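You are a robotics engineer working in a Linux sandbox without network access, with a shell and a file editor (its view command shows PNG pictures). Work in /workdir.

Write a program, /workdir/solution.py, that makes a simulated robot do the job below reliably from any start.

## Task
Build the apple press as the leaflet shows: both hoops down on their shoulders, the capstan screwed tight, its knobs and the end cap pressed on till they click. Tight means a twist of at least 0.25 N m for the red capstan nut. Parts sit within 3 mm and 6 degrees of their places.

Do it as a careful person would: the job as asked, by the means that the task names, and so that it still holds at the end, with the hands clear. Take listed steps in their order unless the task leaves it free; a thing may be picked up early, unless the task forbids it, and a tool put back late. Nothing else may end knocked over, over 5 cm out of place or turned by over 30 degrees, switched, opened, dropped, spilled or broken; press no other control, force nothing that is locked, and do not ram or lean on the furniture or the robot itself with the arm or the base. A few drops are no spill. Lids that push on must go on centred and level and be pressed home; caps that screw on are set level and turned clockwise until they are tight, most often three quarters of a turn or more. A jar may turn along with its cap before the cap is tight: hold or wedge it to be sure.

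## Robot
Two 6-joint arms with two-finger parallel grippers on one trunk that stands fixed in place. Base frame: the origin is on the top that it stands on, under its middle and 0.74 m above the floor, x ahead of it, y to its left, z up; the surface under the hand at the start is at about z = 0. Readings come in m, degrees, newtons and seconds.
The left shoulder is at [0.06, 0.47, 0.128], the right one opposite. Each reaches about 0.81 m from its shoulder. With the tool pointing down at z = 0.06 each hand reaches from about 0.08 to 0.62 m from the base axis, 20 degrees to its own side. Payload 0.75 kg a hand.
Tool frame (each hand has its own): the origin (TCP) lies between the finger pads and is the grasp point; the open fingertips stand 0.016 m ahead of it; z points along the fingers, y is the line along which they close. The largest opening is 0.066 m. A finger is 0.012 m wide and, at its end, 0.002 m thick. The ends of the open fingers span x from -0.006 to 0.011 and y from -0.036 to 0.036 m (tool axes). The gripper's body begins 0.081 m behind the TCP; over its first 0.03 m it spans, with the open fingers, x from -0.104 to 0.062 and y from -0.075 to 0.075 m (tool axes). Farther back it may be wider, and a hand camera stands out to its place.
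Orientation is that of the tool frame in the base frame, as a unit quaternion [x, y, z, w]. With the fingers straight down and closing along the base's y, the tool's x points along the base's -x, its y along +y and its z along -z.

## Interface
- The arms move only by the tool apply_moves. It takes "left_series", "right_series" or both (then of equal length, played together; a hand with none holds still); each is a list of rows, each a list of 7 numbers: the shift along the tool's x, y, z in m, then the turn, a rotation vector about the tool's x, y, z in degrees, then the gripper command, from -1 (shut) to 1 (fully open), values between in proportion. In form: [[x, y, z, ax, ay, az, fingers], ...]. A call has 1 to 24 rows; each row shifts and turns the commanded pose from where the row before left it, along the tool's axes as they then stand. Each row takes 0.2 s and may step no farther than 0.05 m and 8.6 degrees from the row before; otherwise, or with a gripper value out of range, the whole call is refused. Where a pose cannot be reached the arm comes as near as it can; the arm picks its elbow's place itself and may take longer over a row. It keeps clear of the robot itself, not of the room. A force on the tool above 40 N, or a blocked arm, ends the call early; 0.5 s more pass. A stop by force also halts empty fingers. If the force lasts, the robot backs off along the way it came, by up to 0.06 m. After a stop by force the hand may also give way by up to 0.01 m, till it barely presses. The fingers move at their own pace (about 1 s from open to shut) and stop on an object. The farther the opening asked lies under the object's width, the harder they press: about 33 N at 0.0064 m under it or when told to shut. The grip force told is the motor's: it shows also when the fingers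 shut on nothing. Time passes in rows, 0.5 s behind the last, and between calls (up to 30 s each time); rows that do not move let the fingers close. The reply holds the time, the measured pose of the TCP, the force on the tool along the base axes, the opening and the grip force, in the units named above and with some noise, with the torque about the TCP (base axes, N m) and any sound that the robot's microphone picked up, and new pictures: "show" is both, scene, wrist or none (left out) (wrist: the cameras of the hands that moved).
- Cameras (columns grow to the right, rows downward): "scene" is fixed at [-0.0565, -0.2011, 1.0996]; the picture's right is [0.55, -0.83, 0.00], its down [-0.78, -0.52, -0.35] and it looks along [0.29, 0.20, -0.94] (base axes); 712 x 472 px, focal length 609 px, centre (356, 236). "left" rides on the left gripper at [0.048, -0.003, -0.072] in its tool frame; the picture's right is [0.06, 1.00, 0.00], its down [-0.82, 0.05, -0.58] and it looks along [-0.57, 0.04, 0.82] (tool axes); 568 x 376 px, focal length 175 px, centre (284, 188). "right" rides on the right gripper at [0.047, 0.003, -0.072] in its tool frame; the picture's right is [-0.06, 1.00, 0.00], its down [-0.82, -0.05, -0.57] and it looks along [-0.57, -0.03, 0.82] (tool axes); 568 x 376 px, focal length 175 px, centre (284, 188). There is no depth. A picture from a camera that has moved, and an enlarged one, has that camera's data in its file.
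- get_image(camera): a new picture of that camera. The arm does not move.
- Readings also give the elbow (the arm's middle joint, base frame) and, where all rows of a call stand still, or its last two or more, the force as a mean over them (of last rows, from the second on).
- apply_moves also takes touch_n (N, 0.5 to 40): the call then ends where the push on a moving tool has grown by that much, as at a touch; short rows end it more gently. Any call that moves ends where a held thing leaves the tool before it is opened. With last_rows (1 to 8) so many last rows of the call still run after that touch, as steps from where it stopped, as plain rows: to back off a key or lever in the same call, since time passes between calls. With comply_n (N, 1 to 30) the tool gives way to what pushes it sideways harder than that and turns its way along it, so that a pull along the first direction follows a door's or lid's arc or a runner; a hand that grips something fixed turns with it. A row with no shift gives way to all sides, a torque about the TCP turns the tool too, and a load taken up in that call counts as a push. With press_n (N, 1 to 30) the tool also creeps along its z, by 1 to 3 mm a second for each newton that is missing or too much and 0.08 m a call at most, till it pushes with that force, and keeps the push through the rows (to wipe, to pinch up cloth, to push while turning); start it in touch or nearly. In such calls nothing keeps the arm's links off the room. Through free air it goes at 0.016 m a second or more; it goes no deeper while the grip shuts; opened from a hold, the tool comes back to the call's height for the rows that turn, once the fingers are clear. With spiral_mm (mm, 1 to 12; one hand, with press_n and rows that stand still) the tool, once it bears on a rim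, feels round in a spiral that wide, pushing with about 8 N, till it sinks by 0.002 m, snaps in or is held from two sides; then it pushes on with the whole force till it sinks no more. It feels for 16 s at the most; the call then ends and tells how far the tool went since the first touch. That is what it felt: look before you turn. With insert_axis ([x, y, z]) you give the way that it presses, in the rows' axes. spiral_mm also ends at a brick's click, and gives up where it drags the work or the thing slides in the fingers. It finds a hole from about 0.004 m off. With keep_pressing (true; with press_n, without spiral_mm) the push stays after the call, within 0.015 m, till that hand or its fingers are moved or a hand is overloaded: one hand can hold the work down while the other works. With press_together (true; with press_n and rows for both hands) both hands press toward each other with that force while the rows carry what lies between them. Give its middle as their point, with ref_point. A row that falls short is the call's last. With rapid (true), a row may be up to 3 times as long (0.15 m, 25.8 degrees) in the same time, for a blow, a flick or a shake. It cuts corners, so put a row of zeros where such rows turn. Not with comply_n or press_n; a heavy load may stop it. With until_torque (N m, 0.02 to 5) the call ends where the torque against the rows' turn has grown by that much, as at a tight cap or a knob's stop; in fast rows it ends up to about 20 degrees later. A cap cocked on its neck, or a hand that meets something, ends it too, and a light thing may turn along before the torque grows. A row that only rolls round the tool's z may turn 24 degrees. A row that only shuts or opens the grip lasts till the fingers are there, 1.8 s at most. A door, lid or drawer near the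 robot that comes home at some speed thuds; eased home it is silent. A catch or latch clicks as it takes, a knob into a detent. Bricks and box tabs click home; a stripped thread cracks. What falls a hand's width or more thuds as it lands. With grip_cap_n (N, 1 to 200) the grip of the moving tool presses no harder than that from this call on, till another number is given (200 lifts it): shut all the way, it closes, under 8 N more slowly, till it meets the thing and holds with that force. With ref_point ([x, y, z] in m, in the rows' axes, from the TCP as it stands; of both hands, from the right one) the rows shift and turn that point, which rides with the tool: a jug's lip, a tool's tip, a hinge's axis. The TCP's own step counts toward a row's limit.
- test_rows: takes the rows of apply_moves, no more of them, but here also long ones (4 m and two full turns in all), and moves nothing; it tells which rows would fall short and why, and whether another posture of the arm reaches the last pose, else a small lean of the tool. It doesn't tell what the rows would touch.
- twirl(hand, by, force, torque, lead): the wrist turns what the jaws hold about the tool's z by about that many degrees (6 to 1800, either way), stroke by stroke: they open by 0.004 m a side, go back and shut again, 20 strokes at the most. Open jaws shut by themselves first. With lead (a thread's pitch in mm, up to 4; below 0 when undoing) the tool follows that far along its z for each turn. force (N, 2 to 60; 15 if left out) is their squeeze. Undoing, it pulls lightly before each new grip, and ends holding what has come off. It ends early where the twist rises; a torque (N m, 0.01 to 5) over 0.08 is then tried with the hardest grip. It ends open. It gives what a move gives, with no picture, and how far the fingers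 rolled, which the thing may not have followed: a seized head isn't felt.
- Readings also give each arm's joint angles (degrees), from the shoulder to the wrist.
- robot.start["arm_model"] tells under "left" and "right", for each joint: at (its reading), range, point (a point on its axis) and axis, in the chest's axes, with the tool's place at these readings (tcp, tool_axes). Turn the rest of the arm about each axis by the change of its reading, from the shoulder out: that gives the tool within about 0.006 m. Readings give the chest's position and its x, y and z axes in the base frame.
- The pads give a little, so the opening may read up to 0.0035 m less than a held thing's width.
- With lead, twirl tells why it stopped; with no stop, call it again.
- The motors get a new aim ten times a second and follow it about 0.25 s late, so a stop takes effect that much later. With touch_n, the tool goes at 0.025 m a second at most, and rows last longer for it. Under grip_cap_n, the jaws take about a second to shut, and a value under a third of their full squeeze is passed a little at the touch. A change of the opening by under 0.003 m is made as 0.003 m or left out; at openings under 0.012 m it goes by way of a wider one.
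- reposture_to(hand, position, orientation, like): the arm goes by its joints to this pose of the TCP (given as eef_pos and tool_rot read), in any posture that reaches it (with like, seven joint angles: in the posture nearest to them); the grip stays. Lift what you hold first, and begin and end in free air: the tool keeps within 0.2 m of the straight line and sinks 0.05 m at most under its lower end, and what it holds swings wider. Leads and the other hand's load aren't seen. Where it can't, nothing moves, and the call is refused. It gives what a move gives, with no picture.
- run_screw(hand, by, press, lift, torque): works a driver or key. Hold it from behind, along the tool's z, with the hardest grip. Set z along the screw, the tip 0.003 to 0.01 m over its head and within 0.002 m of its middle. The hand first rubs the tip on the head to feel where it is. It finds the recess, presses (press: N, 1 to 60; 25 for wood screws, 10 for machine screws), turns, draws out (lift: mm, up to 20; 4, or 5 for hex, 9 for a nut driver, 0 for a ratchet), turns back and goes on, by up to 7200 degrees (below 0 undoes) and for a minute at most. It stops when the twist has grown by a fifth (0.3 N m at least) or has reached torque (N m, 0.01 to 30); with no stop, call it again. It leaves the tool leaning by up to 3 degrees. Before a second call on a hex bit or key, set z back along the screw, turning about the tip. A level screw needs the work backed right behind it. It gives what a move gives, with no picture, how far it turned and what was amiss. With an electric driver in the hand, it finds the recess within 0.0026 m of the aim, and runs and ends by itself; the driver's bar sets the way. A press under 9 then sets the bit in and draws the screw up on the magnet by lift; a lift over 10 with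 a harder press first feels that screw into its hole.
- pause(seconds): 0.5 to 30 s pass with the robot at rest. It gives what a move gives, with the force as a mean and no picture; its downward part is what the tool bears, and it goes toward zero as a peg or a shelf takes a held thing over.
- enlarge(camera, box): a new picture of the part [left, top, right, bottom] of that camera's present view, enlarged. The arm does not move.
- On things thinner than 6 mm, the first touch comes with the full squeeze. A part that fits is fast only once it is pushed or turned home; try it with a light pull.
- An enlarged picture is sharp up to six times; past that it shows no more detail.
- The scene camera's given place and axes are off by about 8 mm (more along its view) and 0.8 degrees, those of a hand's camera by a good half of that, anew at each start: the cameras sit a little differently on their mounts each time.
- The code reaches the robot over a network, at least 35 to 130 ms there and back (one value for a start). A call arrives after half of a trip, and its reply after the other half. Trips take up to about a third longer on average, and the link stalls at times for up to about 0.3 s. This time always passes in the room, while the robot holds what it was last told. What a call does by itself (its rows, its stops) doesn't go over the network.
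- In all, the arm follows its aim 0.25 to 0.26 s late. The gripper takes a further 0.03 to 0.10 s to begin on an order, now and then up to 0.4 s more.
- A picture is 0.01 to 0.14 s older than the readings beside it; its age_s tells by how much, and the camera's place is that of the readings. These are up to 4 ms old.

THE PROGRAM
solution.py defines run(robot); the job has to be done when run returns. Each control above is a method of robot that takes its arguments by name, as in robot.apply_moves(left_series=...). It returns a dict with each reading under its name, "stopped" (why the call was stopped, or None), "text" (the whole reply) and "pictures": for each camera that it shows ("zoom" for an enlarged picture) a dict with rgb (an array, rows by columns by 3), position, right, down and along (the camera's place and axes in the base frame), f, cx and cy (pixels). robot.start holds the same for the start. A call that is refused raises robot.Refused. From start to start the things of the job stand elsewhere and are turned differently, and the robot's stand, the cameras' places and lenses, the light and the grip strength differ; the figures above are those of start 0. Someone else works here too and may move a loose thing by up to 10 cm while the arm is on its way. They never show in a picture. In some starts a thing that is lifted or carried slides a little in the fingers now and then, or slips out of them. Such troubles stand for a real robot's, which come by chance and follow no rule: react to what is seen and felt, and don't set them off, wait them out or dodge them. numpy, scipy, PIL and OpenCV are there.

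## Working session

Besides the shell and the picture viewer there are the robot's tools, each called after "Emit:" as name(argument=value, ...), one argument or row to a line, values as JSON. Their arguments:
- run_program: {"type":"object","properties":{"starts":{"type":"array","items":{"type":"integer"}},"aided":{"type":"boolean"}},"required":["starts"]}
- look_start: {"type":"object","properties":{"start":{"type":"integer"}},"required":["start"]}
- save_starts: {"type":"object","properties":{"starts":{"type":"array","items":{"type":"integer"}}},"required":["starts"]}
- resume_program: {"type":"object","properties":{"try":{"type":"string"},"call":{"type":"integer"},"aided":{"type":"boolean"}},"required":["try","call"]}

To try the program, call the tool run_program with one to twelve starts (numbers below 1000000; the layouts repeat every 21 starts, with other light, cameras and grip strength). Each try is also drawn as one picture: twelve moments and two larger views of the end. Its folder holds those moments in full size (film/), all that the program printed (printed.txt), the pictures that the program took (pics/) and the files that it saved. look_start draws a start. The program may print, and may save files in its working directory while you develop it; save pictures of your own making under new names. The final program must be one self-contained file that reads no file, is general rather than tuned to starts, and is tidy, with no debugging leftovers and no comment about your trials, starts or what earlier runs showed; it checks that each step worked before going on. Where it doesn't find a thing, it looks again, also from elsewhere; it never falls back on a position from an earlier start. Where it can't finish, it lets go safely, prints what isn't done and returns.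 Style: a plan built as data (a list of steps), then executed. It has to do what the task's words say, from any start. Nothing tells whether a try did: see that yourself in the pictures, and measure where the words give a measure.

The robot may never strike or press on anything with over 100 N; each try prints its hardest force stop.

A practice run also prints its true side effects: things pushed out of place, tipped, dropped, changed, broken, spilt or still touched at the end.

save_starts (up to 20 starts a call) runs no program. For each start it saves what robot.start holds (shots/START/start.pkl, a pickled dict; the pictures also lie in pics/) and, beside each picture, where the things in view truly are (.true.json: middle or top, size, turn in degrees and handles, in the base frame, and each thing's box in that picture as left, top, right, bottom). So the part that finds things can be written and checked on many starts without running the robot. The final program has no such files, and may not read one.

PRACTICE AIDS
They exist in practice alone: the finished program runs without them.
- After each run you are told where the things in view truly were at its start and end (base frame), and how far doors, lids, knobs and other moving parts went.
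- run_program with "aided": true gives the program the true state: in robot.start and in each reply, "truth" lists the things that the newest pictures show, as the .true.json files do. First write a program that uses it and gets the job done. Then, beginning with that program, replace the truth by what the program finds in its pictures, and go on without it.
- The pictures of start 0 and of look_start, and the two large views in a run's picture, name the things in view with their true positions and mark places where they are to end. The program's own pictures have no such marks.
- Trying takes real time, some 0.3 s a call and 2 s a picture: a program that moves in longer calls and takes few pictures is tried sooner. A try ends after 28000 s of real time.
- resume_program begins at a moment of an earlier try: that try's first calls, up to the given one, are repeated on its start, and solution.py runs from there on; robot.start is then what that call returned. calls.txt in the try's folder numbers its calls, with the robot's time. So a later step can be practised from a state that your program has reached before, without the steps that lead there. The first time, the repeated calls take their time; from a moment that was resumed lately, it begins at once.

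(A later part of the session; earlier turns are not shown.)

```bash
cd /workdir && cat src/60_cell.py
```

```text
# ---------------------------------------------------------------- knowing where things are

PARTS_TOP, LEAFLET_TOP = 0.115, 0.255       # no loose part is higher than the one, nothing at all than the other
PAN_VIEWS = ((0, 0.22, 0.24, 0), (35, 0.2, 0.2, 70), (35, 0.09, 0.25, 140), (0, 0.06, 0.24, -30), (-40, 0.1, 0.25, -140),
             (-35, 0.2, 0.21, -70), (0, 0.3, 0.19, 30), (10, 0.12, 0.3, 0))     # bearing, distance, height, spin
ERROR_SPREADS = np.r_[[0.05] * 6, [0.005] * 3, [0.008] * 3, [0.004] * 3, [0.012] * 6]
NUDGE_SPREADS = [0.003] * 3 + [0.012] * 3
GRIP_SPREADS = np.array([0.002, 0.0006, 0.002, 0.02, 0.06, 0.02])


def facing(point, place, spin):
    """The tool's pose at a place from which the hand's camera sees the point just above the fingers."""
    way = unit(point - place)
    return shift(*place) @ turn(np.arctan2(way[1], way[0]) * Z) @ turn(np.arccos(way[2]) * Y) @ turn(spin * Z) @ turn(0.2 * Y)


def turned_to(picture, thing):
    """The camera's pose, turned so that the thing's silhouette covers most of its colour."""
    small = picture.shrunk(min(1, 600 / picture.size[0]))
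    image, corner = stamp(small, thing.kind.mesh, inv(small.pose) @ thing.pose)
    slack = np.full(2, int(0.12 * small.f))
    values = window(tints(small)[thing.kind.tint] - np.float32(0.4), corner - slack, image.shape[::-1] + 2 * slack)
    place = cv2.minMaxLoc(cv2.matchTemplate(values, image.astype(np.float32), cv2.TM_CCORR))[3]
    was = small.project(thing.middle)
    return picture.pose @ turn_onto(*(unit(np.r_[pixel - small.centre, small.f]) for pixel in (was + place - slack, was)))


def about(point, move):
    return shift(*point) @ move @ shift(*-np.asarray(point))


def whitened(covariance, error):
    return np.linalg.solve(np.linalg.cholesky(covariance), error)


class Cell:
    """The robot, and what it knows of the things on its bench."""

    def __init__(self, robot):
        self.robot = robot
        self.arms = [Arm(robot, 'left'), Arm(robot, 'right')]
        self.fixed, self.built, self.loose = [Thing(STAND, np.eye(4))], [], []
        self.pan = None
        self.askew = np.eye(4)      # from the scene camera's given pose to its true one

    def things(self):
        return self.fixed + [self.pan] * bool(self.pan) + self.built + self.loose

    def missing(self):
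        """The kinds of the parts whose places aren't known for sure, one entry for each part."""
        known = [thing.kind for thing in self.built + self.loose if thing.rating > SURE]
        known += [arm.load.kind for arm in self.arms if arm.load]
        return [kind for kind in LOOSE for _ in range(kind.count - known.count(kind))]

    def displace(self, thing, move):
        for moved in [thing] + self.built * (thing is self.pan):
            moved.pose = move @ moved.pose

    # moving

    def travel(self, arm, joints, floor=0.0, alone=True):
        """Takes an arm to these joint angles; unless both are needed, the other one gets out of the way first."""
        other = self.arms[self.arms[0] is arm]
        if alone:
            self.park(other, floor)
        if arm.adrift:
            arm.anchor()
        middles, radii = arm_spheres(other, other.joints, other.opening, other.load)
        shell = middles[0, :, None] + radii[:, None, None] * unit(np.array(list(itertools.product((-1, 0, 1), repeat=3))))
        stopped = arm.follow(Space(self.things(), floor, [shell.reshape(-1, 3)]).route(arm, joints))
        if stopped:
            raise Trouble(f'the {arm.side} arm was stopped on its way: {stopped}')

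    def park(self, arm, floor=0.0):
        if np.abs(arm.joints - PARKED).max() > 4 * DEG:
            self.travel(arm, PARKED, floor, alone=False)

    # pictures

    def overhead(self):
        """The scene camera's view, put together from enlarged pictures."""
        whole = self.robot.get_image(camera='scene')['pictures']['scene']['rgb']
        high, wide = whole.shape[0] // 4, whole.shape[1] // 4
        tiles, rows = [], []
        for top in range(0, 4 * high, high):
            rows.append([])
            for left in range(0, 4 * wide, wide):
                tiles.append(self.robot.enlarge(camera='scene', box=[left, top, left + wide, top + high])['pictures']['zoom'])
                ratios = (whole[top:top + high, left:left + wide] + 1.0) / (cv2.resize(tiles[-1]['rgb'], (wide, high)) + 1.0)
                rows[-1].append(np.minimum(tiles[-1]['rgb'] * np.median(ratios, axis=(0, 1)), 255).astype(np.uint8))
        picture = Picture(dict(tiles[0], rgb=np.vstack([np.hstack(row) for row in rows])))
        picture.pose = picture.told @ self.askew
        return picture

    def shoot(self, arm, points=None, margin=8):
        """A picture of the hand's camera, enlarged to these points or else to the view ahead of the fingers."""
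        lens = arm.lens
        if points is None:
            middle, half = lens.size * [0.5, 0], lens.size * 0.36
        else:
            pixels = np.clip(lens.pixels(carry(inv(arm.camera()), points)), 0, lens.size)
            middle = (pixels.min(0) + pixels.max(0)) / 2
            half = lens.size / 2 * np.clip(((np.ptp(pixels, axis=0) + 2 * margin) / lens.size).max(), 1 / 6, 1)
        middle = np.clip(middle, half, lens.size - half)
        picture = Picture(self.robot.enlarge(camera=arm.side, box=np.r_[middle - half, middle + half].tolist())['pictures']['zoom'])
        picture.pose = arm.camera()
        hand = inv(picture.pose) @ arm.tool()
        picture.covers = [(finger_mesh(arm.opening + 0.002 * bool(arm.load)), hand)]
        if arm.load:
            picture.covers.append((arm.load.kind.mesh, hand @ arm.load.pose))
        return picture

    def blockers(self, picture, middle, but=None):
        back = inv(picture.pose)
        return [(thing.kind.mesh, back @ thing.pose) for thing in self.things() if thing is not but
                and thing.kind is not STAND and np.linalg.norm(thing.middle - middle) < 0.12 + thing.kind.mesh.radius]

    def sight(self, arm, picture, thing, slack=0.006):
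        """Corrects the arm's pose and the thing's place by a picture of the hand's camera; gives the match's score."""
        tool, middle = arm.tool(), thing.middle

        def moves(x):
            return tool @ twist(x[:6]) @ inv(tool), about(middle, flat(*x[6:]))

        def poses_of(x):
            nudge, move = moves(x)
            return [inv(nudge @ picture.pose) @ move @ thing.pose]

        reach = max(slack * picture.f / np.linalg.norm(middle - picture.pose[:3, 3]), 6)
        found = fit([(picture, thing.kind.mesh, picture.covers + self.blockers(picture, middle, thing))], poses_of,
                    NUDGE_SPREADS + [slack / 2, slack / 2, 0.03 if thing.kind.turns < 24 else 1e-4], np.geomspace(reach, 3, 3))
        if found.score > DOUBTFUL:
            nudge, move = moves(found.x)
            arm.nudge, picture.pose = nudge @ arm.nudge, nudge @ picture.pose
            self.displace(thing, move)
        return found.score

    def gauge(self, arm, picture, slacks=(1.0, 3.0)):
        """Measures how the part lies in the hand; a wider slack counts only if it fits clearly better. Gives the score."""
        load, (fingers, hand) = arm.load, picture.covers[0]
        middle = carry(arm.tool() @ load.pose, load.kind.mesh.middle)
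        scale, found = picture.f / np.linalg.norm(middle - picture.pose[:3, 3]), None
        for slack in slacks:
            wider = fit([(picture, load.kind.mesh, [(fingers, hand)] + self.blockers(picture, middle))],
                        lambda x: [hand @ about(PAD, twist(x)) @ load.pose], slack * GRIP_SPREADS,
                        np.geomspace(max(slack * 0.005 * scale, 3), 3, 3))
            if found is None or wider.score > found.score + 0.09:
                found = wider
        if found.score > DOUBTFUL:
            load.pose = about(PAD, twist(found.x)) @ load.pose
            picture.covers[1] = load.kind.mesh, hand @ load.pose
        return found.score

    # the start

    def find_fixed(self, picture):
        search = Search(picture, self.things())
        for kind, least in ((LEAFLET, 0.17), (PAN, DOUBTFUL), (RACK, DOUBTFUL)):
            if not any(thing.kind is kind for thing in self.things()):
                for thing in search.find([kind], least)[:1]:
                    if kind is PAN:
                        self.pan = thing
                    else:
                        self.fixed.append(thing)

    def find_fingers(self, arm):
        """Where the camera sits on the hand, as the fingertips show it."""
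        targets = []
        for opening in (0.03, WIDEST):
            arm.grip(opening)
            arm.send([arm.aim] * 2)
            picture = self.shoot(arm, carry(arm.tool(), [[0, 0.04, 0.018], [0, -0.04, 0.018], [-0.01, 0, -0.01]]))
            targets.append((picture, finger_mesh(arm.opening, False), []))
        found = fit(targets, lambda x: [inv(twist(x) @ arm.mount)] * 2, ERROR_SPREADS[6:12], (60, 30, 12, 5))
        arm.errors[6:12] = found.x
        return found

    def view_pan(self, arm):
        """Looks at the pan from many postures; gives the joints, the pan's pose to the camera and its covariance."""
        views, middle = [], self.pan.pose[:3, 3]
        toward, space = unit((middle - arm.shoulder) * [1, 1, 0]), Space(self.things(), PARTS_TOP)
        for bearing, distance, height, spin in PAN_VIEWS:
            place = middle - distance * carry(turn(arm.sign * bearing * DEG * Z), toward) + height * Z
            joints = arm.joints_for(facing(middle + 0.04 * Z, place, arm.sign * spin * DEG))
            if space.gaps(arm, joints, WIDEST)[0] > 0.025:
                self.travel(arm, joints, PARTS_TOP)
                picture = self.shoot(arm, carry(self.pan.pose, PAN.mesh.points), 22)
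                seen = inv(turned_to(picture, self.pan)) @ self.pan.pose
                found = fit([(picture, PAN.mesh, picture.covers)], lambda x: [seen @ twist(x)], [0.01] * 3 + [0.05] * 3, (24, 12, 6, 3))
                if found.score > SURE:
                    views.append((arm.joints, seen @ twist(found.x), found.covariance + np.diag([0.2 * MM] * 3 + [0.08 * DEG] * 3) ** 2))
        return views

    def calibrate(self):
        """Finds the arms' errors and the pan's place together; tells whether the views agree."""
        mounts = [self.find_fingers(arm) for arm in self.arms]
        views = [self.view_pan(arm) for arm in self.arms]
        self.park(self.arms[1], PARTS_TOP)

        def residuals(x):
            back, parts = inv(self.pan.pose @ flat(*x[-3:])), []
            for arm, errors, mount, seen in zip(self.arms, x[:-3].reshape(2, -1), mounts, views):
                cameras = arm.camera(np.array([view[0] for view in seen]), errors)
                parts += [whitened(covariance, six_of(back @ camera @ pose)) for camera, (_, pose, covariance) in zip(cameras, seen)]
                parts += [whitened(mount.covariance, errors[6:12] - mount.x), errors / ERROR_SPREADS]
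            return np.concatenate([*parts, x[-3:] / [0.02, 0.02, 0.1]])

        if min(map(len, views)) < 4:
            return False
        result = least_squares(residuals, np.r_[self.arms[0].errors, self.arms[1].errors, 0, 0, 0], loss='soft_l1', x_scale=0.01, max_nfev=40)
        if np.percentile(np.abs(result.fun), 90) > 4:
            return False
        self.pan.pose = self.pan.pose @ flat(*result.x[-3:])
        for arm, errors in zip(self.arms, result.x[:-3].reshape(2, -1)):
            arm.errors = errors
        return True

    def begin(self):
        """Clears the view, finds the pan and calibrates arms and cameras on it."""
        for arm in self.arms:
            self.park(arm, LEAFLET_TOP)
        for _ in range(3):
            self.pan, self.fixed = None, self.fixed[:1]
            self.find_fixed(self.overhead())
            if self.pan and self.calibrate():
                break
        else:
            raise Trouble('the pan was not found')
        picture = self.overhead()
        start = turned_to(picture, self.pan)
        found = fit([(picture, PAN.mesh, [])], lambda x: [inv(about(self.pan.middle, twist(x)) @ start) @ self.pan.pose],
                    [0.008] * 3 + [0.014] * 3, (16, 8, 4))
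        picture.pose = about(self.pan.middle, twist(found.x)) @ start
        self.askew, self.fixed = inv(picture.told) @ picture.pose, self.fixed[:1]
        self.find_fixed(picture)
        self.take_stock(picture)

    # the loose parts

    def review(self, picture, reach=np.inf):
        """Brings the loose things within reach of the camera up to date with a picture, and adds those that were missing."""
        def distance(thing):
            return np.linalg.norm(thing.middle - picture.pose[:3, 3])

        search = Search(picture, [thing for thing in self.things() if thing not in self.loose])
        for thing in sorted(self.loose, key=distance):
            share = search.shows(thing)
            if distance(thing) < reach and share > 0.5:
                seen = search.confirm(thing)
                if seen.rating > DOUBTFUL:
                    thing.pose, thing.rating = seen.pose, max(seen.rating, thing.rating)
                elif share > 0.8:
                    self.loose.remove(thing)
                    continue
            search.accept(thing)
        self.loose += search.find(self.missing())
        for kind in LOOSE:
            rivals = sorted((thing for thing in self.loose if thing.kind is kind), key=lambda thing: -thing.rating)
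            used = [thing.kind for thing in self.built + [arm.load for arm in self.arms if arm.load]].count(kind)
            for thing in rivals[kind.count - used:]:
                self.loose.remove(thing)

    def inspect(self, point):
        """Looks at a place on the bench with the nearer hand that can; tells whether one could."""
        space = Space(self.things(), PARTS_TOP)
        for arm in sorted(self.arms, key=lambda arm: np.linalg.norm(arm.shoulder - point)):
            toward = unit((point - arm.shoulder) * [1, 1, 0])
            for back, height in ((0.02, 0.19), (0.08, 0.19), (0.15, 0.2), (0.05, 0.25), (-0.05, 0.22), (0.22, 0.22)):
                joints = arm.joints_for(facing(point, point - back * toward + height * Z, 0) @ turn(0.15 * Y))
                if not arm.load and space.gaps(arm, joints, WIDEST)[0] > 0.025:
                    arm.fingers, arm.nudge = WIDEST, np.eye(4)
                    self.travel(arm, joints, PARTS_TOP)
                    self.review(self.shoot(arm), 0.4)
                    return True
        return False

    def take_stock(self, picture=None):
        """Finds the loose parts from above; the hands look for those that are hidden or unclear there."""
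        if picture is None:
            for arm in self.arms:
                self.park(arm, PARTS_TOP)
            picture = self.overhead()
        self.review(picture)
        spots = np.array([(x, y, 0) for x in np.arange(0.04, 0.6, 0.17) for y in np.arange(-0.42, 0.45, 0.21)])
        unclear = [thing.middle * [1, 1, 0] for thing in self.loose if thing.rating <= SURE]
        unclear += [thing.pose[:3, 3] for thing in self.fixed if thing.kind is RACK and STAVE in self.missing()]
        bench = cv2.blur(cv2.dilate(tints(picture.shrunk(0.1))['bench'].astype(np.float32), disc(4)), (25, 25))
        pixels = picture.project(spots)
        clear = picture.sample(bench, 0.1 * pixels[None])[0] * picture.inside(pixels, 100)
        for point in unclear + list(spots[np.argsort(clear - 0.3 * (spots[:, 1] > 0) + 0.3 * spots[:, 0])]):
            if self.missing():
                self.inspect(point)
```

```bash
cd /workdir && cat src/70_hands.py src/80_plan.py x/dev.py x/e5.py build.py ed.py off.py
```

```text
# ---------------------------------------------------------------- taking and putting down

DOWN = -Z


def creep(arm, pose, **options):
    """Goes slowly to a pose unless it meets something hard; gives the distance that is left."""
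    arm.move(pose, 0.005, touch_n=20, **options)
    return np.linalg.norm(arm.miss(pose))


def settle(arm, pose, tolerance=0.0012, point=PAD, tries=4):
    """Goes to a pose in free air, and again as long as the arm comes to rest too far from it."""
    for _ in range(tries):
        if np.linalg.norm(arm.miss(pose, point)) > tolerance and arm.move(pose):
            raise Trouble('the hand met something')


def take(cell, arm, thing, grasp):
    """Grasps a loose thing and lifts it; tells whether it was still where the grasp was planned for."""
    planned = thing.pose
    arm.fingers, arm.nudge = min(grasp.width + APPROACH, WIDEST), np.eye(4)
    cell.travel(arm, arm.joints_for(planned @ grasp.pose @ shift(z=-HOVER)))
    for _ in range(2):
        cell.review(cell.shoot(arm), 0.3)
        if thing not in cell.loose or np.linalg.norm(thing.pose[:3, 3] - planned[:3, 3]) > 0.02:
            return False
        if cell.sight(arm, cell.shoot(arm, carry(thing.pose, thing.kind.mesh.points), 12), thing) > DOUBTFUL:
            break
    else:
        cell.loose.remove(thing)
        return False
    if thing.kind.turns == 24 and thing.pose[2, 2] > 0.9:
        thing.pose = frame(planned[:3, :3], thing.pose[:3, 3])
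    pose = thing.pose @ grasp.pose
    settle(arm, pose @ shift(z=-0.6 * HOVER), 0.0025, tries=2)
    if 0.0018 < creep(arm, pose) < 0.006:
        creep(arm, pose)
    if np.linalg.norm(arm.miss(pose)) > 0.004:
        raise Trouble(f'the fingers did not get round the {thing.kind.name}')
    arm.grip(0)
    if not -0.005 < arm.opening - grasp.width < 0.003:
        arm.grip(grasp.width + APPROACH)
        raise Trouble(f'the fingers missed the {thing.kind.name}')
    held = inv(arm.tool()) @ thing.pose
    held[1, 3] -= (held @ grasp.pose)[1, 3]
    cell.loose.remove(thing)
    arm.load = Thing(thing.kind, held)
    if arm.move(shift(z=LIFT) @ arm.tool(), 0.007):
        raise Trouble(f'the {thing.kind.name} did not come up')
    return True


def fetch(cell, kind, seat):
    """Takes whichever part of this kind has the easiest way to the seat; gives the arm that holds it."""
    for _ in range(5):
        if cell.missing():
            cell.take_stock()
        things = [thing for thing in cell.loose if thing.kind is kind]
        ways = Ways(cell.things()).across(cell.arms, things, seat) if things else None
        if not ways:
            raise Trouble(f'no {kind.name} was found that a hand can bring')
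        thing = min(ways, key=lambda thing: ways[thing][0])
        _, arm, grasp, thing.pose = ways[thing]
        if take(cell, arm, thing, grasp):
            return arm
    raise Trouble(f'the {kind.name} was never where it had been seen')


def load_points(arm):
    return carry(arm.tool() @ arm.load.pose, arm.load.kind.mesh.points)


class Placing:
    """Takes the part that a hand holds to its seat."""

    def __init__(self, cell, arm, seat):
        self.cell, self.arm, self.seat, self.kind = cell, arm, seat, arm.load.kind
        cell.gauge(arm, cell.shoot(arm, load_points(arm), 12), (1.5, 4))
        self.choice = Ways(cell.things()).put(arm, seat, self.kind, Grasp(inv(arm.load.pose), arm.opening + 0.001))
        if self.choice.pose is None:
            raise Trouble(f'the {self.kind.name} lies badly in the hand')
        self.foot = self.kind.mesh.middle * [1, 1, 0]

    @property
    def place(self):
        return self.seat.base.pose @ self.choice.pose

    @property
    def point(self):
        """The middle of the part's foot in the tool's frame."""
        return carry(self.arm.load.pose, self.foot)

    def tool_at(self, height, x=0.0, y=0.0):
        return self.place @ shift(x, y, height) @ inv(self.arm.load.pose)

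    def offset(self):
        """Where the part's foot is, seen from its place."""
        return carry(inv(self.place) @ self.arm.tool(), self.point) - self.foot

    def look(self, slack, grip_slacks):
        """Measures the held part and the base that it goes on in one picture."""
        cell, arm, base = self.cell, self.arm, self.seat.base
        picture = cell.shoot(arm, np.vstack([load_points(arm), carry(base.pose, base.kind.mesh.points)]), 4)
        if cell.gauge(arm, picture, grip_slacks) < DOUBTFUL:
            raise Trouble(f'the {self.kind.name} does not show in the hand')
        if base.kind.mesh is not STAND.mesh and cell.sight(arm, picture, base, slack) < DOUBTFUL:
            raise Trouble(f'the {base.kind.name} does not show where it was')

    def line_up(self, height, tolerance, x=0.0, y=0.0):
        """Brings the foot to this height over its place."""
        arm, goal = self.arm, self.tool_at(height, x, y)
        for attempt in range(4):
            off = arm.miss(goal, self.point)
            if attempt == 0 or abs(off[2]) > 0.0012 + tolerance or np.hypot(*off[:2]) > 0.004:
                if arm.move(goal, 0.008):
                    raise Trouble(f'the {self.kind.name} met something on its way')
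            elif np.hypot(*off[:2]) > tolerance:
                arm.inch(self.point, off)

    def present(self):
        """Brings the part by way of its door to just above the seat's mouth."""
        x, y, z = self.choice.door
        self.arm.nudge = np.eye(4)
        self.cell.travel(self.arm, self.arm.joints_for(self.tool_at(self.seat.entry + z, x, y)))
        self.look(0.006, (0.5, 2))
        if any(self.choice.door):
            self.line_up(self.seat.entry + z, 0.004, x, y)
        self.line_up(self.seat.entry, 0.002)

    def feel_in(self, depth=0.0055):
        """Sets the part lightly on the mouth and, unless it goes in at once, feels round; tells whether it is in."""
        arm, mouth = self.arm, self.seat.mouth
        self.line_up(mouth + 0.0035, 0.0006)
        arm.move(shift(*arm.miss(self.tool_at(mouth - 0.0025), self.point) * [0.3, 0.3, 1]) @ arm.tool(), 0.003, free=False)
        if self.offset()[2] > mouth - 0.004:
            shares = np.linspace(0, 1, 23)[1:]
            spiral = 0.003 * np.minimum(1.3 * shares, 8 * (1 - shares)) * np.exp(17j * shares)
            heights = mouth - 0.002 - (depth - 0.002) * shares
            arm.follow(arm.joints_for(np.array([self.tool_at(h, s.real, s.imag) for h, s in zip(heights, spiral)])), free=False)
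        return self.offset()[2] < mouth - depth / 2

    def enter(self):
        for attempt in range(6):
            if attempt % 2 == 0:
                self.present()
            self.look(0.003, (0.1, 1.5))
            if self.feel_in():
                return
            self.arm.move(shift(z=self.seat.entry - self.offset()[2]) @ self.arm.tool(), 0.005)
        raise Trouble(f'the {self.kind.name} did not go in')

    def lower(self):
        """Lowers the part as far as the hand has room."""
        if self.offset()[2] > self.choice.drop + 0.003:
            creep(self.arm, self.tool_at(self.choice.drop + 0.001), free=False)

    def let_go(self):
        """Opens the fingers a little and draws the hand back."""
        arm = self.arm
        arm.grip(arm.opening + RELEASE + 0.001)
        arm.load = None
        arm.move(arm.tool() @ shift(z=-HOVER), 0.009)


# ---------------------------------------------------------------- the job

POCKETS = np.array([turn(k * 45 * DEG * Z) @ shift(BASKET * MM, 0, FLOOR * MM) for k in range(8)])


def pocket(pan, pose):
    return Seat(pan, pose[None], (RIM - FLOOR) * MM, 0.008, doors=((0, 0, 0), (0.035, 0, 0.005), (0, 0, 0.085)))


def hardest_pocket(cell, kind):
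    """The empty pocket that would be hardest to get at once all the others are filled."""
    staves = [Thing(STAVE, cell.pan.pose @ pose) for pose in POCKETS]
    filled = [thing for thing in cell.built if thing.kind is STAVE]
    ways, costs = Ways([thing for thing in cell.things() if thing not in filled] + staves), {}
    for k, stave in enumerate(staves):
        if all(np.linalg.norm(stave.middle - thing.middle) > 0.02 for thing in filled):
            costs[k] = np.inf
            for arm, grasp in sorted(itertools.product(cell.arms, STAVE.grasps), key=lambda pair: pair[1].penalty):
                put = ways.put(arm, pocket(cell.pan, POCKETS[k]), STAVE, grasp, costs[k] - grasp.penalty, stave)
                costs[k] = min(costs[k], put.cost + grasp.penalty)
    return pocket(cell.pan, POCKETS[max(costs, key=costs.get)])


def on_axis(height, mouth, drop):
    """A seat round the spindle; the heights of the part's place and of the mouth, and its greatest drop, are in mm."""
    def seat(cell, kind):
        return Seat(cell.pan, shift(z=height * MM) @ kind.twins, (mouth - height) * MM, drop * MM)
    return seat


# ======================= development harness (not part of the final program)
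import os, pickle, time, traceback, base64
np.set_printoptions(precision=2, suppress=True, linewidth=220)
KINDS = {k.name: k for k in LOOSE + [PAN, LEAFLET, RACK, STAND]}
STATE = None
class Spy:
    def __init__(s, robot, calls=0):
        s.r, s.start, s.Refused, s.n, s.t = robot, robot.start, robot.Refused, calls, robot.start['time']
        global SPY; SPY = s; os.makedirs('dbg', exist_ok=True)
    def __getattr__(s, name):
        def call(**k):
            r = getattr(s.r, name)(**k); s.n += 1; s.t = r.get('time', s.t); s.last = r
            if name not in ('enlarge', 'get_image'):
                hs = [h for h in ('left', 'right') if h + '_series' in k] or [k.get('hand', 'left')]; h = hs[0]
                o = {a: (np.round(b, 3).tolist() if isinstance(b, (list, float)) else b) for a, b in k.items() if 'series' not in a}
                extra = [l for l in r['text'].split('\n') if not l.startswith(('left_', 'right_', 'time', 'chest', 'left joints', 'right joints'))]
                log(f"  {name[:5]} {'+'.join(x[0] for x in hs)} n={len(k.get(h + '_series', []))} {o or ''} p={np.array(r[h + '_eef_pos']) * 1000} F={np.array(r.get(h + '_mean force', r[h + '_ft_force']))} T={np.array(r[h + '_ft_torque'])} o={r[h + '_opening'] * 1000:.1f} {' '.join(extra)[:300]}")
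            return r
        return call
def log(*a):
    with open('log.txt', 'a') as f: print(f'{SPY.n} {SPY.t:.0f}s', *a, file=f)
def overlay(name, pic, items, note=''):
    k = min(1, 1100 / pic.size[0]); im = cv2.resize(pic.rgb, None, fx=k, fy=k, interpolation=cv2.INTER_AREA)
    for mesh, pose, bl in items:
        o = Outline(pic, mesh, pose, bl, 3, most=400); m = o.match(np.zeros(len(o.pixels)), 1.2)[2]
        for p, v in zip(o.pixels, m):
            u, w = np.round((p + .5) * k - .5).astype(int); im[w, u] = (0, 255, 0) if v > .3 else (0, 120, 255)
    cv2.putText(im, f'{SPY.n} {name} {note}', (4, 14), 0, .5, (255, 255, 0), 1, 16)
    cv2.imwrite(f'dbg/{SPY.n:04d}_{name}.jpg', im[..., ::-1], [1, 93])
def fmt(pose): s = six_of(pose); return f'{s[:3] / MM}{s[3:] / DEG}'
_sight, _gauge, _review = Cell.sight, Cell.gauge, Cell.review
def sight_(s, arm, pic, thing, *a, **k):
    t0, p0 = arm.tool(), thing.pose; r = _sight(s, arm, pic, thing, *a, **k)
    log(f'sight {thing.kind.name} {r:.2f} tool moved {(arm.tool() - t0)[:3, 3] / MM} {rotvec(arm.tool() @ inv(t0)) / DEG} thing {(thing.pose - p0)[:2, 3] / MM} {wrap(yaw_of(thing.pose) - yaw_of(p0)) / DEG:.1f}')
    items = [(thing.kind.mesh, inv(pic.pose) @ thing.pose, pic.covers + s.blockers(pic, thing.middle, thing))]
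    if arm.load: items.append((*pic.covers[1], pic.covers[:1]))
    overlay('sight', pic, items, f'{r:.2f}'); return r
def gauge_(s, arm, pic, *a, **k):
    p0 = arm.load.pose; r = _gauge(s, arm, pic, *a, **k)
    log(f'gauge {arm.load.kind.name} {r:.2f} {fmt(shift(*-PAD) @ arm.load.pose @ inv(p0) @ shift(*PAD))}')
    overlay('gauge', pic, [(*pic.covers[1], pic.covers[:1])], f'{r:.2f}'); return r
def review_(s, pic, *a, **k):
    was = {t: t.pose for t in s.loose}; _review(s, pic, *a, **k)
    log('review: lost', [(t.kind.name, (t.middle * 1000).round().tolist()) for t in was if t not in s.loose], 'new', [(t.kind.name, round(float(t.rating), 2), (t.middle * 1000).round().tolist()) for t in s.loose if t not in was],
        'moved', np.array([np.linalg.norm((t.pose - was[t])[:3, 3]) / MM for t in was if t.pose is not was[t]]).round(), 'missing', [k.name for k in s.missing()])
    overlay('review', pic, [(t.kind.mesh, inv(pic.pose) @ t.pose, pic.covers) for t in s.things() if t.kind is not STAND and pic.inside(pic.project(t.middle)) and carry(inv(pic.pose), t.middle)[2] > .06])
Cell.sight, Cell.gauge, Cell.review = sight_, gauge_, review_
_follow = Arm.follow
def follow_(s, path, *a, **k):
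    r = _follow(s, path, *a, **k); log(f'    miss {(s.tool(path[-1]) - s.tool())[:3, 3] / MM} q {(path[-1] - s.joints) / DEG} at {(s.joints / DEG).round()}'); return r
Arm.follow = follow_
def pack(v):
    if isinstance(v, Lag): return {'lag': dict(vars(v))}
    if isinstance(v, Thing): return ('thing', v.kind.name, v.pose, v.rating)
    return [pack(u) for u in v] if isinstance(v, list) else v
def unpack(v):
    if isinstance(v, dict) and 'lag' in v: l = Lag(); vars(l).update(v['lag']); return l
    if isinstance(v, tuple) and len(v) == 4 and isinstance(v[0], str) and v[0] == 'thing': return Thing(KINDS[v[1]], v[2], v[3])
    return [unpack(u) for u in v] if isinstance(v, list) else v
def save(cell, tag):
    st = dict(n=SPY.n, tag=tag, cell={k: pack(v) for k, v in vars(cell).items() if k not in ('robot', 'arms')},
              arms=[{k: pack(v) for k, v in vars(a).items() if k not in ('robot', 'lens', 'reply')} for a in cell.arms],
              pics={a.side: dict(f=a.lens.f, cx=a.lens.centre[0] + .5, cy=a.lens.centre[1] + .5, size=a.lens.size) for a in cell.arms})
    pickle.dump(st, open(f'state_{SPY.n:04d}.pkl', 'wb')); log('=====', tag)
def restore(robot, st):
    cell = Cell.__new__(Cell); cell.robot = robot; vars(cell).update({k: unpack(v) for k, v in st['cell'].items()}); cell.arms = []
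    for d in st['arms']:
        a = Arm.__new__(Arm); vars(a).update({k: unpack(v) for k, v in d.items()}); a.robot = robot; p = st['pics'][a.side]
        a.lens = Picture(dict(p, rgb=np.zeros((*p['size'][::-1], 3), np.uint8), right=X, down=Y, along=Z, position=0 * X)); cell.arms.append(a)
    return cell
def opening(robot):
    """The cell, fresh or restored."""
    if STATE:
        st = pickle.loads(base64.b64decode(STATE)); cell = restore(Spy(robot, st['n']), st)
        for a in cell.arms: a.read(robot.start)
        return cell
    cell = Cell(Spy(robot)); cell.begin(); log('errors', *[f'{a.errors[:6] / DEG} {a.errors[6:9] / MM} {a.errors[12:15] / MM} {a.errors[15:] * 100} lag {(a.lag.sizes.T / DEG).round(2).tolist()}' for a in cell.arms])
    save(cell, 'begun'); return cell
def snap(cell, name='snap', size=0.13, z=0.08):
    pic = Picture(cell.robot.get_image(camera='scene')['pictures']['scene']); pic.pose = pic.told @ cell.askew
    c = pic.project(cell.pan.pose[:3, 3] + z * Z); h = np.array([1.5, 1]) * size * pic.f / 1.05
    r = cell.robot.enlarge(camera='scene', box=np.clip(np.r_[c - h, c + h], 0, np.r_[pic.size, pic.size]).tolist())
    cv2.imwrite(f'dbg/{SPY.n:04d}_{name}.jpg', r['pictures']['zoom']['rgb'][..., ::-1], [1, 93])
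    if 'truth' in r: log('truth', [(t['name'][:9], np.round(carry(inv(cell.pan.pose), t['centre']) * 1000).tolist(), t['tilt']) for t in r['truth'] if np.linalg.norm((t['centre'] - cell.pan.pose[:3, 3])[:2]) < .1])
def run(robot):
    try:
        experiment(opening(robot))
    except Exception as e:
        log(traceback.format_exc()); print('EXC', repr(e)[:200])
    log('cpu', time.process_time())

for _n in ('line_up','feel_in','lower'):
    def _w(f,n):
        def g(s,*a,**k):
            r=f(s,*a,**k); log(n,r,s.offset()/MM,'tilt',rotvec(inv(s.place)@s.arm.tool()@s.arm.load.pose)/DEG,'drop',s.choice.drop,s.choice.door); return r
        return g
    setattr(Placing,_n,_w(getattr(Placing,_n),_n))
def experiment(cell):
    for kind,where in ([(DRAIN,on_axis(25,SPINDLE_TOP,90))]+[(STAVE,hardest_pocket)]*8)[len(cell.built):]:
        for attempt in range(3):
            try:
                seat=where(cell,kind); arm=fetch(cell,kind,seat); save(cell,'has '+kind.name)
                p=Placing(cell,arm,seat); p.enter(); p.lower(); p.let_go(); cell.built.append(Thing(kind,p.place)); snap(cell); save(cell,kind.name+' in'); break
            except Trouble as e:
                log('TROUBLE',e); print(e)
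                if not any(a.load and a.opening<0.001 for a in cell.arms): raise
                for a in cell.arms: a.load=None
        else: return
import sys,glob,base64
# python3 build.py [NN] [extra.py ...] [state.pkl] : src modules (+ extras) -> solution.py
A=sys.argv[1:]; upto=[a for a in A if a.isdigit()]
mods=[f for f in sorted(glob.glob('/workdir/src/[0-9]*.py')) if not upto or int(f.split('/')[-1][:2])<=int(upto[0])]
s=''.join(open(f).read() for f in mods+[a for a in A if a.endswith('.py')])
for a in A:
    if a.endswith('.pkl'): s+='\nSTATE=%r\n'%base64.b64encode(open(a,'rb').read())
open('/workdir/solution.py','w').write(s); compile(s,'solution.py','exec')
def sub(f,a,b):
    f='/workdir/src/'+f if '/' not in f else f
    s=open(f).read(); assert s.count(a)==1,(f,a,s.count(a)); open(f,'w').write(s.replace(a,b))
from cal import *
import json
exec(open('/workdir/x/dev.py').read().split('_sight, _gauge')[0].split('class Spy')[0])
_d=open('/workdir/x/dev.py').read(); exec(_d[_d.index('def pack'):_d.index('def opening')])
def state(run,n=None):
    fs=sorted(glob.glob(f'/workdir/runs/{run}/state_*.pkl')); f=[x for x in fs if n is None or int(x[-8:-4])<=n][-1]
    cell=restore(None,pickle.load(open(f,'rb'))); return cell
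def picture(run,n,cell=None,side=None,opening=None):
    calls=[int(l.split()[0]) for l in open(f'/workdir/runs/{run}/calls.txt') if 'enlarge' in l or 'get_image' in l]
    fs=sorted((x for x in glob.glob(f'/workdir/runs/{run}/pics/*.png') if '/000_' not in x),key=lambda x:int(x.split('/')[-1].split('_')[0]))
    f=fs[calls.index(n)-len(calls)]; d=json.load(open(f[:-4]+'.json')); d['rgb']=cv2.imread(f)[...,::-1].copy()
    p=Picture(d)
    if side:
        arm=cell.arms[side=='right']; arm.joints=arm.solve(p.told@inv(arm.mount)); arm.nudge=np.eye(4); p.pose=arm.camera(); hand=inv(p.pose)@arm.tool()
        p.covers=[(finger_mesh(opening or arm.opening),hand)]
        if arm.load: p.covers.append((arm.load.kind.mesh,hand@arm.load.pose))
    return p
def overhead(run,n,cell):
    """n: call of the last tile"""
    ps=[picture(run,k) for k in range(n-15,n+1)]; whole=picture(run,n-16).rgb; h,w=whole.shape[0]//4,whole.shape[1]//4; rows=[]
    for i in range(4):
        rows.append(np.hstack([np.minimum(ps[4*i+j].rgb*np.median((whole[i*h:i*h+h,j*w:j*w+w]+1.)/(cv2.resize(ps[4*i+j].rgb,(w,h))+1.),axis=(0,1)),255).astype(np.uint8) for j in range(4)]))
    t=ps[0].told; p=Picture(dict(rgb=np.vstack(rows),f=ps[0].f,cx=ps[0].centre[0]+.5,cy=ps[0].centre[1]+.5,right=t[:3,0],down=t[:3,1],along=t[:3,2],position=t[:3,3])); p.pose=p.told@cell.askew; return p
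def tintmap(p):
    t=tints(p); im=np.zeros_like(p.rgb)
    for k,c in dict(bench=(0,90,0),red=(255,0,0),wood=(255,160,60),brass=(255,255,0),black=(60,60,160),pale=(255,255,255)).items(): im[t[k]]=c
    return im
```

View /workdir/start0/pics/000_scene.png

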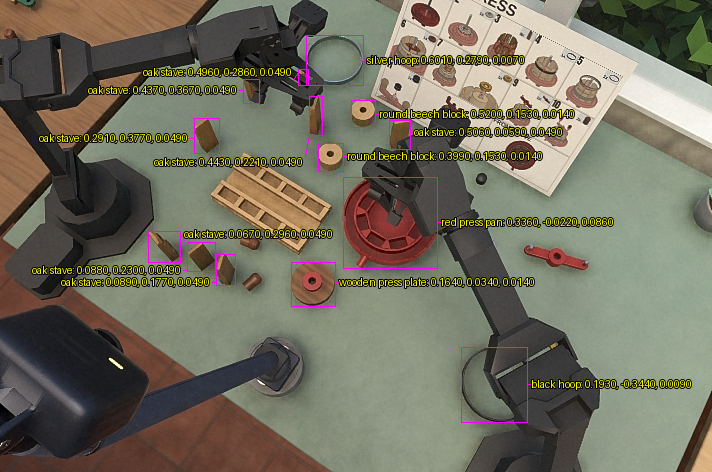

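```bash
cd /workdir && cat t4.py; echo ------; cat t7.py; echo -----; cat t6.py | head -50; ls data; ls runs; cat cal.py | head -40
```

```text
from off import *
D=pickle.load(open('data/views.pkl','rb'))
def torques(arm,q):
    e=1e-5
    def U(q):
        el,wr,T=arm.links(q); return 9.81*(0.8*(arm.shoulder[2]+0.7*(el[:,2]-arm.shoulder[2]))+0.75*(el[:,2]+0.55*(wr[:,2]-el[:,2]))+0.9*(wr[:,2]+0.07*T[:,2,2]-0.008*T[:,2,0]))
    return -np.stack([(U(q+e*np.eye(6)[k])-U(q))/e for k in range(6)],1)
def run_model(name,terms,sp,verbose=False,loose=1,fs=1e-5,geo=1e-6):
    tot=[]
    for run,views in D.items():
        cell=restore(None,pickle.load(open(sorted(glob.glob(f'/workdir/runs/{run}/state_*.pkl'))[0],'rb'))); S=np.r_[ERROR_SPREADS[:15],fs,geo,geo,sp]
        Q=[np.array([v[0] for v in vs]) for vs in views]; Tq=[torques(a,q) for a,q in zip(cell.arms,Q)]; m0=[a.errors[6:12].copy() for a in cell.arms]
        def res(x,raw=False):
            back=inv(cell.pan.pose@flat(*x[-3:])); P=[];R=[]
            for k,a in enumerate(cell.arms):
                e=x[:-3].reshape(2,-1)[k]; q=Q[k]+e[:6]+terms(Q[k],Tq[k],e[18:])
                C=shift(*e[12:15])@about(a.shoulder,turn([e[16],e[17],0]))@a.nominal(q)@twist(e[6:12])@a.mount
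                r=[six_of(back@c@shift(z=e[15]*v[1][2,3])@v[1]) for c,v in zip(C,views[k])]; R.append(np.array(r))
                P+=[whitened(v[2],u) for u,v in zip(r,views[k])]+[e/S,(e[6:12]-m0[k])/np.r_[[.0007]*3,[.004]*3]/loose]
            return R if raw else np.concatenate(P+[x[-3:]/[.02,.02,.1]])
        x0=np.concatenate([np.r_[a.errors[:15],np.zeros(3+len(sp))] for a in cell.arms]+[np.zeros(3)])
        r=least_squares(res,x0,x_scale=.01,max_nfev=15); tot+=[round(2*r.cost)]; R=res(r.x,True)
        if verbose:
            for k in (0,1):
                e=r.x[:-3].reshape(2,-1)[k]; print('  ',run,k,'rms %.2f'%(np.sqrt((R[k][:,:3]**2).mean())/MM),'off',e[:6]/DEG,'dm',(e[6:9]-m0[k][:3])/MM,'base',e[12:15]/MM,'f %.2f'%(e[15]*100),'geo',e[16:18]/DEG,'x',e[18:]/DEG)
                if verbose>1: print(np.c_[Q[k]/DEG,Tq[k][:,1:],R[k][:,:3]/MM].round(1))
    print(name,tot,sum(tot))
np.set_printoptions(precision=2)
if __name__=='__main__':
    run_model('loose mount',lambda q,t,e:0,[],loose=10)
    run_model('focal',lambda q,t,e:0,[],fs=.02)
    run_model('geo',lambda q,t,e:0,[],geo=.02)
    run_model('all3',lambda q,t,e:0,[],True,loose=10,fs=.02,geo=.02)
    run_model('el+back',lambda q,t,e:t*np.r_[0,e[:5]]+np.tanh(t/.05)*np.r_[0,e[5:]],[.005,.005,.03,.03,.03]+[.01]*5,True,loose=10,fs=.02,geo=.02)
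------
from t4 import *
V=pickle.load(open('data/valid.pkl','rb'))
def model(name,terms,sp,both=False,base=.004,geo=1e-6,verbose=False):
    out=[];tot=0
    for run,views in D.items():
        cell=restore(None,pickle.load(open(sorted(glob.glob(f'/workdir/runs/{run}/state_*.pkl'))[0],'rb'))); S=np.r_[ERROR_SPREADS[:12],[base]*3,geo,geo,sp]
        m0=[a.errors[6:12].copy() for a in cell.arms]; val=[v for v in V[run] if v[5]>.5]; val=[v for i,v in enumerate(val) if i==0 or np.abs(v[2]-val[i-1][2]).max()>.06]
        Q=[np.array([v[0] for v in vs]+[v[2] for v in val if v[0]==k]) for k,vs in enumerate(views)]; Tq=[torques(a,q) for a,q in zip(cell.arms,Q)]
        def res(x,raw=False):
            back=inv(cell.pan.pose@flat(*x[-3:])); P=[];R=[];Rp=[]
            for k,a in enumerate(cell.arms):
                e=x[:-3].reshape(2,-1)[k]; q=Q[k]+e[:6]+terms(Q[k],Tq[k],e[17:])
                C=shift(*e[12:15])@about(a.shoulder,turn([e[15],e[16],0]))@a.nominal(q)@twist(e[6:12])@a.mount
                P+=[whitened(v[2],six_of(back@c@v[1])) for c,v in zip(C,views[k])]+[e/S,(e[6:12]-m0[k])/np.r_[[.0007]*3,[.004]*3]]
                for c,v in zip(C[len(views[k]):],[v for v in val if v[0]==k]):
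                    w=c@v[3]; m=KINDS[v[1]].mesh.middle
                    if v[1]=='pan':
                        r=six_of(back@w); Rp.append(np.linalg.norm(r[:3])/MM); P+=[whitened(v[4]+np.diag([.4*MM]*3+[.3*DEG]*3)**2,r)]*both
                    else:
                        r=np.r_[carry(w,m)[2]-v[6]-m[2],w[:2,2]]; R.append(r[0]/MM); P+=[r/[.0007,.006,.006]]*both
            return (R,Rp) if raw else np.concatenate(P+[x[-3:]/[.02,.02,.1]])
        x0=np.concatenate([np.r_[a.errors[:12],np.zeros(5+len(sp))] for a in cell.arms]+[np.zeros(3)])
        r=least_squares(res,x0,x_scale=.01,max_nfev=12); tot+=2*r.cost; R,Rp=res(r.x,True); out.append(' '.join('%.1f'%v for v in R)+(' pan %.1f'%np.mean(Rp) if Rp else '')+' @%.0f,%.0f'%tuple((cell.pan.pose@flat(*r.x[-3:]))[:2,3]/MM))
        if verbose:
            for k in (0,1): e=r.x[:-3].reshape(2,-1)[k]; print('    ',k,e[:6]/DEG,e[12:15]/MM,e[15:17]/DEG,e[17:]/DEG)
    print(name,round(tot),' | '.join(out))
if __name__=='__main__':
  print('true pans 346.5,-22 | 355.5,60 | 363.5,20 | 361.5,61')
  EL=[.005,.005,.03,.03,.03]
  for both in (False,True):
    model('none',lambda q,t,e:0,[],both)
    model('gain',lambda q,t,e:e*(q-USUAL),[.012]*6,both)
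    model('el',lambda q,t,e:t*np.r_[0,e],EL,both)
    model('el+back',lambda q,t,e:t*np.r_[0,e[:5]]+np.tanh(t/.05)*np.r_[0,e[5:]],EL+[.01]*5,both,verbose=both)
    model('sin',lambda q,t,e:e[:6]*np.sin(q)+e[6:]*np.cos(q),[.012]*12,both)
    model('sin2',lambda q,t,e:e[:6]*np.sin(2*q)+e[6:]*np.cos(2*q),[.008]*12,both)
-----
from off import *
import re
V={}
for run in ('020_start0','020_start3','020_start2','020_start5'):
    side=None; V[run]=[]; op=WIDEST; begun=False
    for l in open(f'runs/{run}/log.txt'):
        begun|='begun' in l
        m=re.search(r'apply (l|r) .* o=([\d.]+)',l)
        if m: side={'l':'left','r':'right'}[m[1]]; op=float(m[2])*MM
        m=re.match(r'(\d+) \d+s sight (.*?) 0\.',l) or re.match(r"(\d+) \d+s review: lost \[\('(drain plate)'",l)
        if m and begun:
            n=int(m[1]); cell=state(run,n); kind=KINDS[m[2]]
            if kind is not PAN:
                for a in cell.arms: a.load=None
            p=picture(run,n,cell,side,op); arm=cell.arms[side=='right']
            th=cell.pan if kind is PAN else min((t for t in cell.loose if t.kind is kind),key=lambda t:np.linalg.norm(t.middle-arm.tool()[:3,3]))
            seen=inv(p.pose)@th.pose; best=None
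            for dz in (-.008,0,.008):
                s0=inv(turned_to(p,th) if kind is not PAN else p.pose)@th.pose; s0=shift(*unit(s0[:3,3])*dz)@s0
                f=fit([(p,kind.mesh,p.covers+cell.blockers(p,th.middle,th))],lambda x:[s0@about(kind.mesh.middle,twist(x))],[.006]*3+[.04]*3,(30,14,6,3))
                if best is None or f.score>best[0].score: best=f,s0
            f,s0=best; pose=s0@about(kind.mesh.middle,twist(f.x)); V[run].append((side=='right',kind.name,arm.joints,pose,f.covariance,f.score,th.pose[2,3]))
            w=p.pose@pose; print(run,n,side,kind.name,round(f.score,2),(arm.joints/DEG).round(),'z %.1f'%((carry(w,kind.mesh.middle)[2]-th.middle[2])/MM),w[:2,2]/DEG,np.sqrt(np.diag(f.covariance))/np.r_[[MM]*3,[DEG]*3])
pickle.dump(V,open('data/valid.pkl','wb'))
cal1.pkl
cal2.pkl
cal5.pkl
s1.pkl
s2.pkl
s5.pkl
valid.pkl
views.pkl
002_start1
003_start1
004_start0
005_start0
006_start0
007_start4
007_start6
007_start8
008_start8
009_start0
009_start5
010_start0
010_start5
011_start0
012_start1
012_start2
012_start5
013_start0
013_start5
014_start0
015_start0
016_start1
017_start0
017_start5
018_start0
019_start0
020_start0
020_start2
020_start3
020_start5
import os; os.environ['OMP_NUM_THREADS']='1'; os.environ['OPENBLAS_NUM_THREADS']='1'
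import glob
for f in sorted(glob.glob('/workdir/src/[0-9]*.py')): exec(compile(open(f).read(),f,'exec'))
import pickle,time
np.set_printoptions(precision=3,suppress=True,linewidth=200)
def draw(pic,items,scale=1,blockers=()):
    im=cv2.resize(pic.rgb,None,fx=scale,fy=scale,interpolation=cv2.INTER_CUBIC)
    for mesh,pose in items:
        o=Outline(pic,mesh,pose,blockers,3,most=1500); _,_,m=o.match(np.zeros(len(o.pixels)),1.2)
        for p,k in zip(o.pixels,m):
            u,v=np.round((p+0.5)*scale-0.5).astype(int); im[v:v+1+(scale>1),u:u+1+(scale>1)]=(0,255,0) if k>0.3 else (0,120,255)
    return im
def grid(ims,cols,name='/workdir/pics/m.png'):
    h=max(i.shape[0] for i in ims); w=max(i.shape[1] for i in ims); rows=-(-len(ims)//cols)
    M=np.zeros((rows*h,cols*w,3),np.uint8)
    for k,i in enumerate(ims): M[k//cols*h:k//cols*h+i.shape[0],k%cols*w:k%cols*w+i.shape[1]]=i
    cv2.imwrite(name,M[...,::-1])
def tcp(r,h): return frame(Rotation.from_quat(r[h+'_tool_rot']).as_matrix(),r[h+'_eef_pos'])
def shape_fit(make,P,free,views,reaches=(8,5,3,3),sig=2.0,verbose=True):
    """views: dict(pic,pose(model in camera),prior(6),blockers). joint GN over shape+poses"""
    P=dict(P); P0=dict(P)
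    for v in views: v.setdefault('x',np.zeros(6))
    for reach in reaches:
        mesh=make(P); dV=np.stack([(make({**P,k:P[k]+0.01}).points-mesh.points)/0.01 for k in free],-1)
        O=[]
        for v in views:
            T=v['pose']@twist(v['x']); o=Outline(v['pic'],mesh,T,v.get('blockers',()),reach)
            Jx=np.stack([o.moved(v['pose']@twist(v['x']+1e-5*e)) for e in np.eye(6)],1)/1e-5
            dP=dV[o.ends[:,0]]*(1-o.share[...,None])+dV[o.ends[:,1]]*o.share[...,None]
            Js=np.stack([((v['pic'].pixels(carry(T,o.points+0.01*dP[...,k]))-o.pixels)*o.across).sum(1)/0.01 for k in range(len(free))],1)
            O.append((o,Jx,Js,np.zeros(6)))
        ds=np.zeros(len(free)); s0=np.array([P[k]-P0[k] for k in free])
        for spread in np.geomspace(reach/2,max(0.7,reach/8),12):
            H=np.eye(len(free))/sig**2; g=-(s0+ds)/sig**2; keep=[]
            for v,(o,Jx,Js,dx) in zip(views,O):
                now=Jx@dx+Js@ds; t,w,m=o.match(now,spread); w=w/(1+spread)**2; F=np.diag(1/np.array(v['prior'])**2)
                A=(Jx.T*w)@Jx+F; B=(Jx.T*w)@Js; a=(Jx.T*w)@(t-now)-F@(v['x']+dx)
                H+=(Js.T*w)@Js-B.T@np.linalg.solve(A,B); g+=(Js.T*w)@(t-now)-B.T@np.linalg.solve(A,a); keep.append((A,B,a))
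                v['score']=m@o.worth/max(o.worth.sum(),1e-9)
            d=np.linalg.solve(H,g); ds+=d
```

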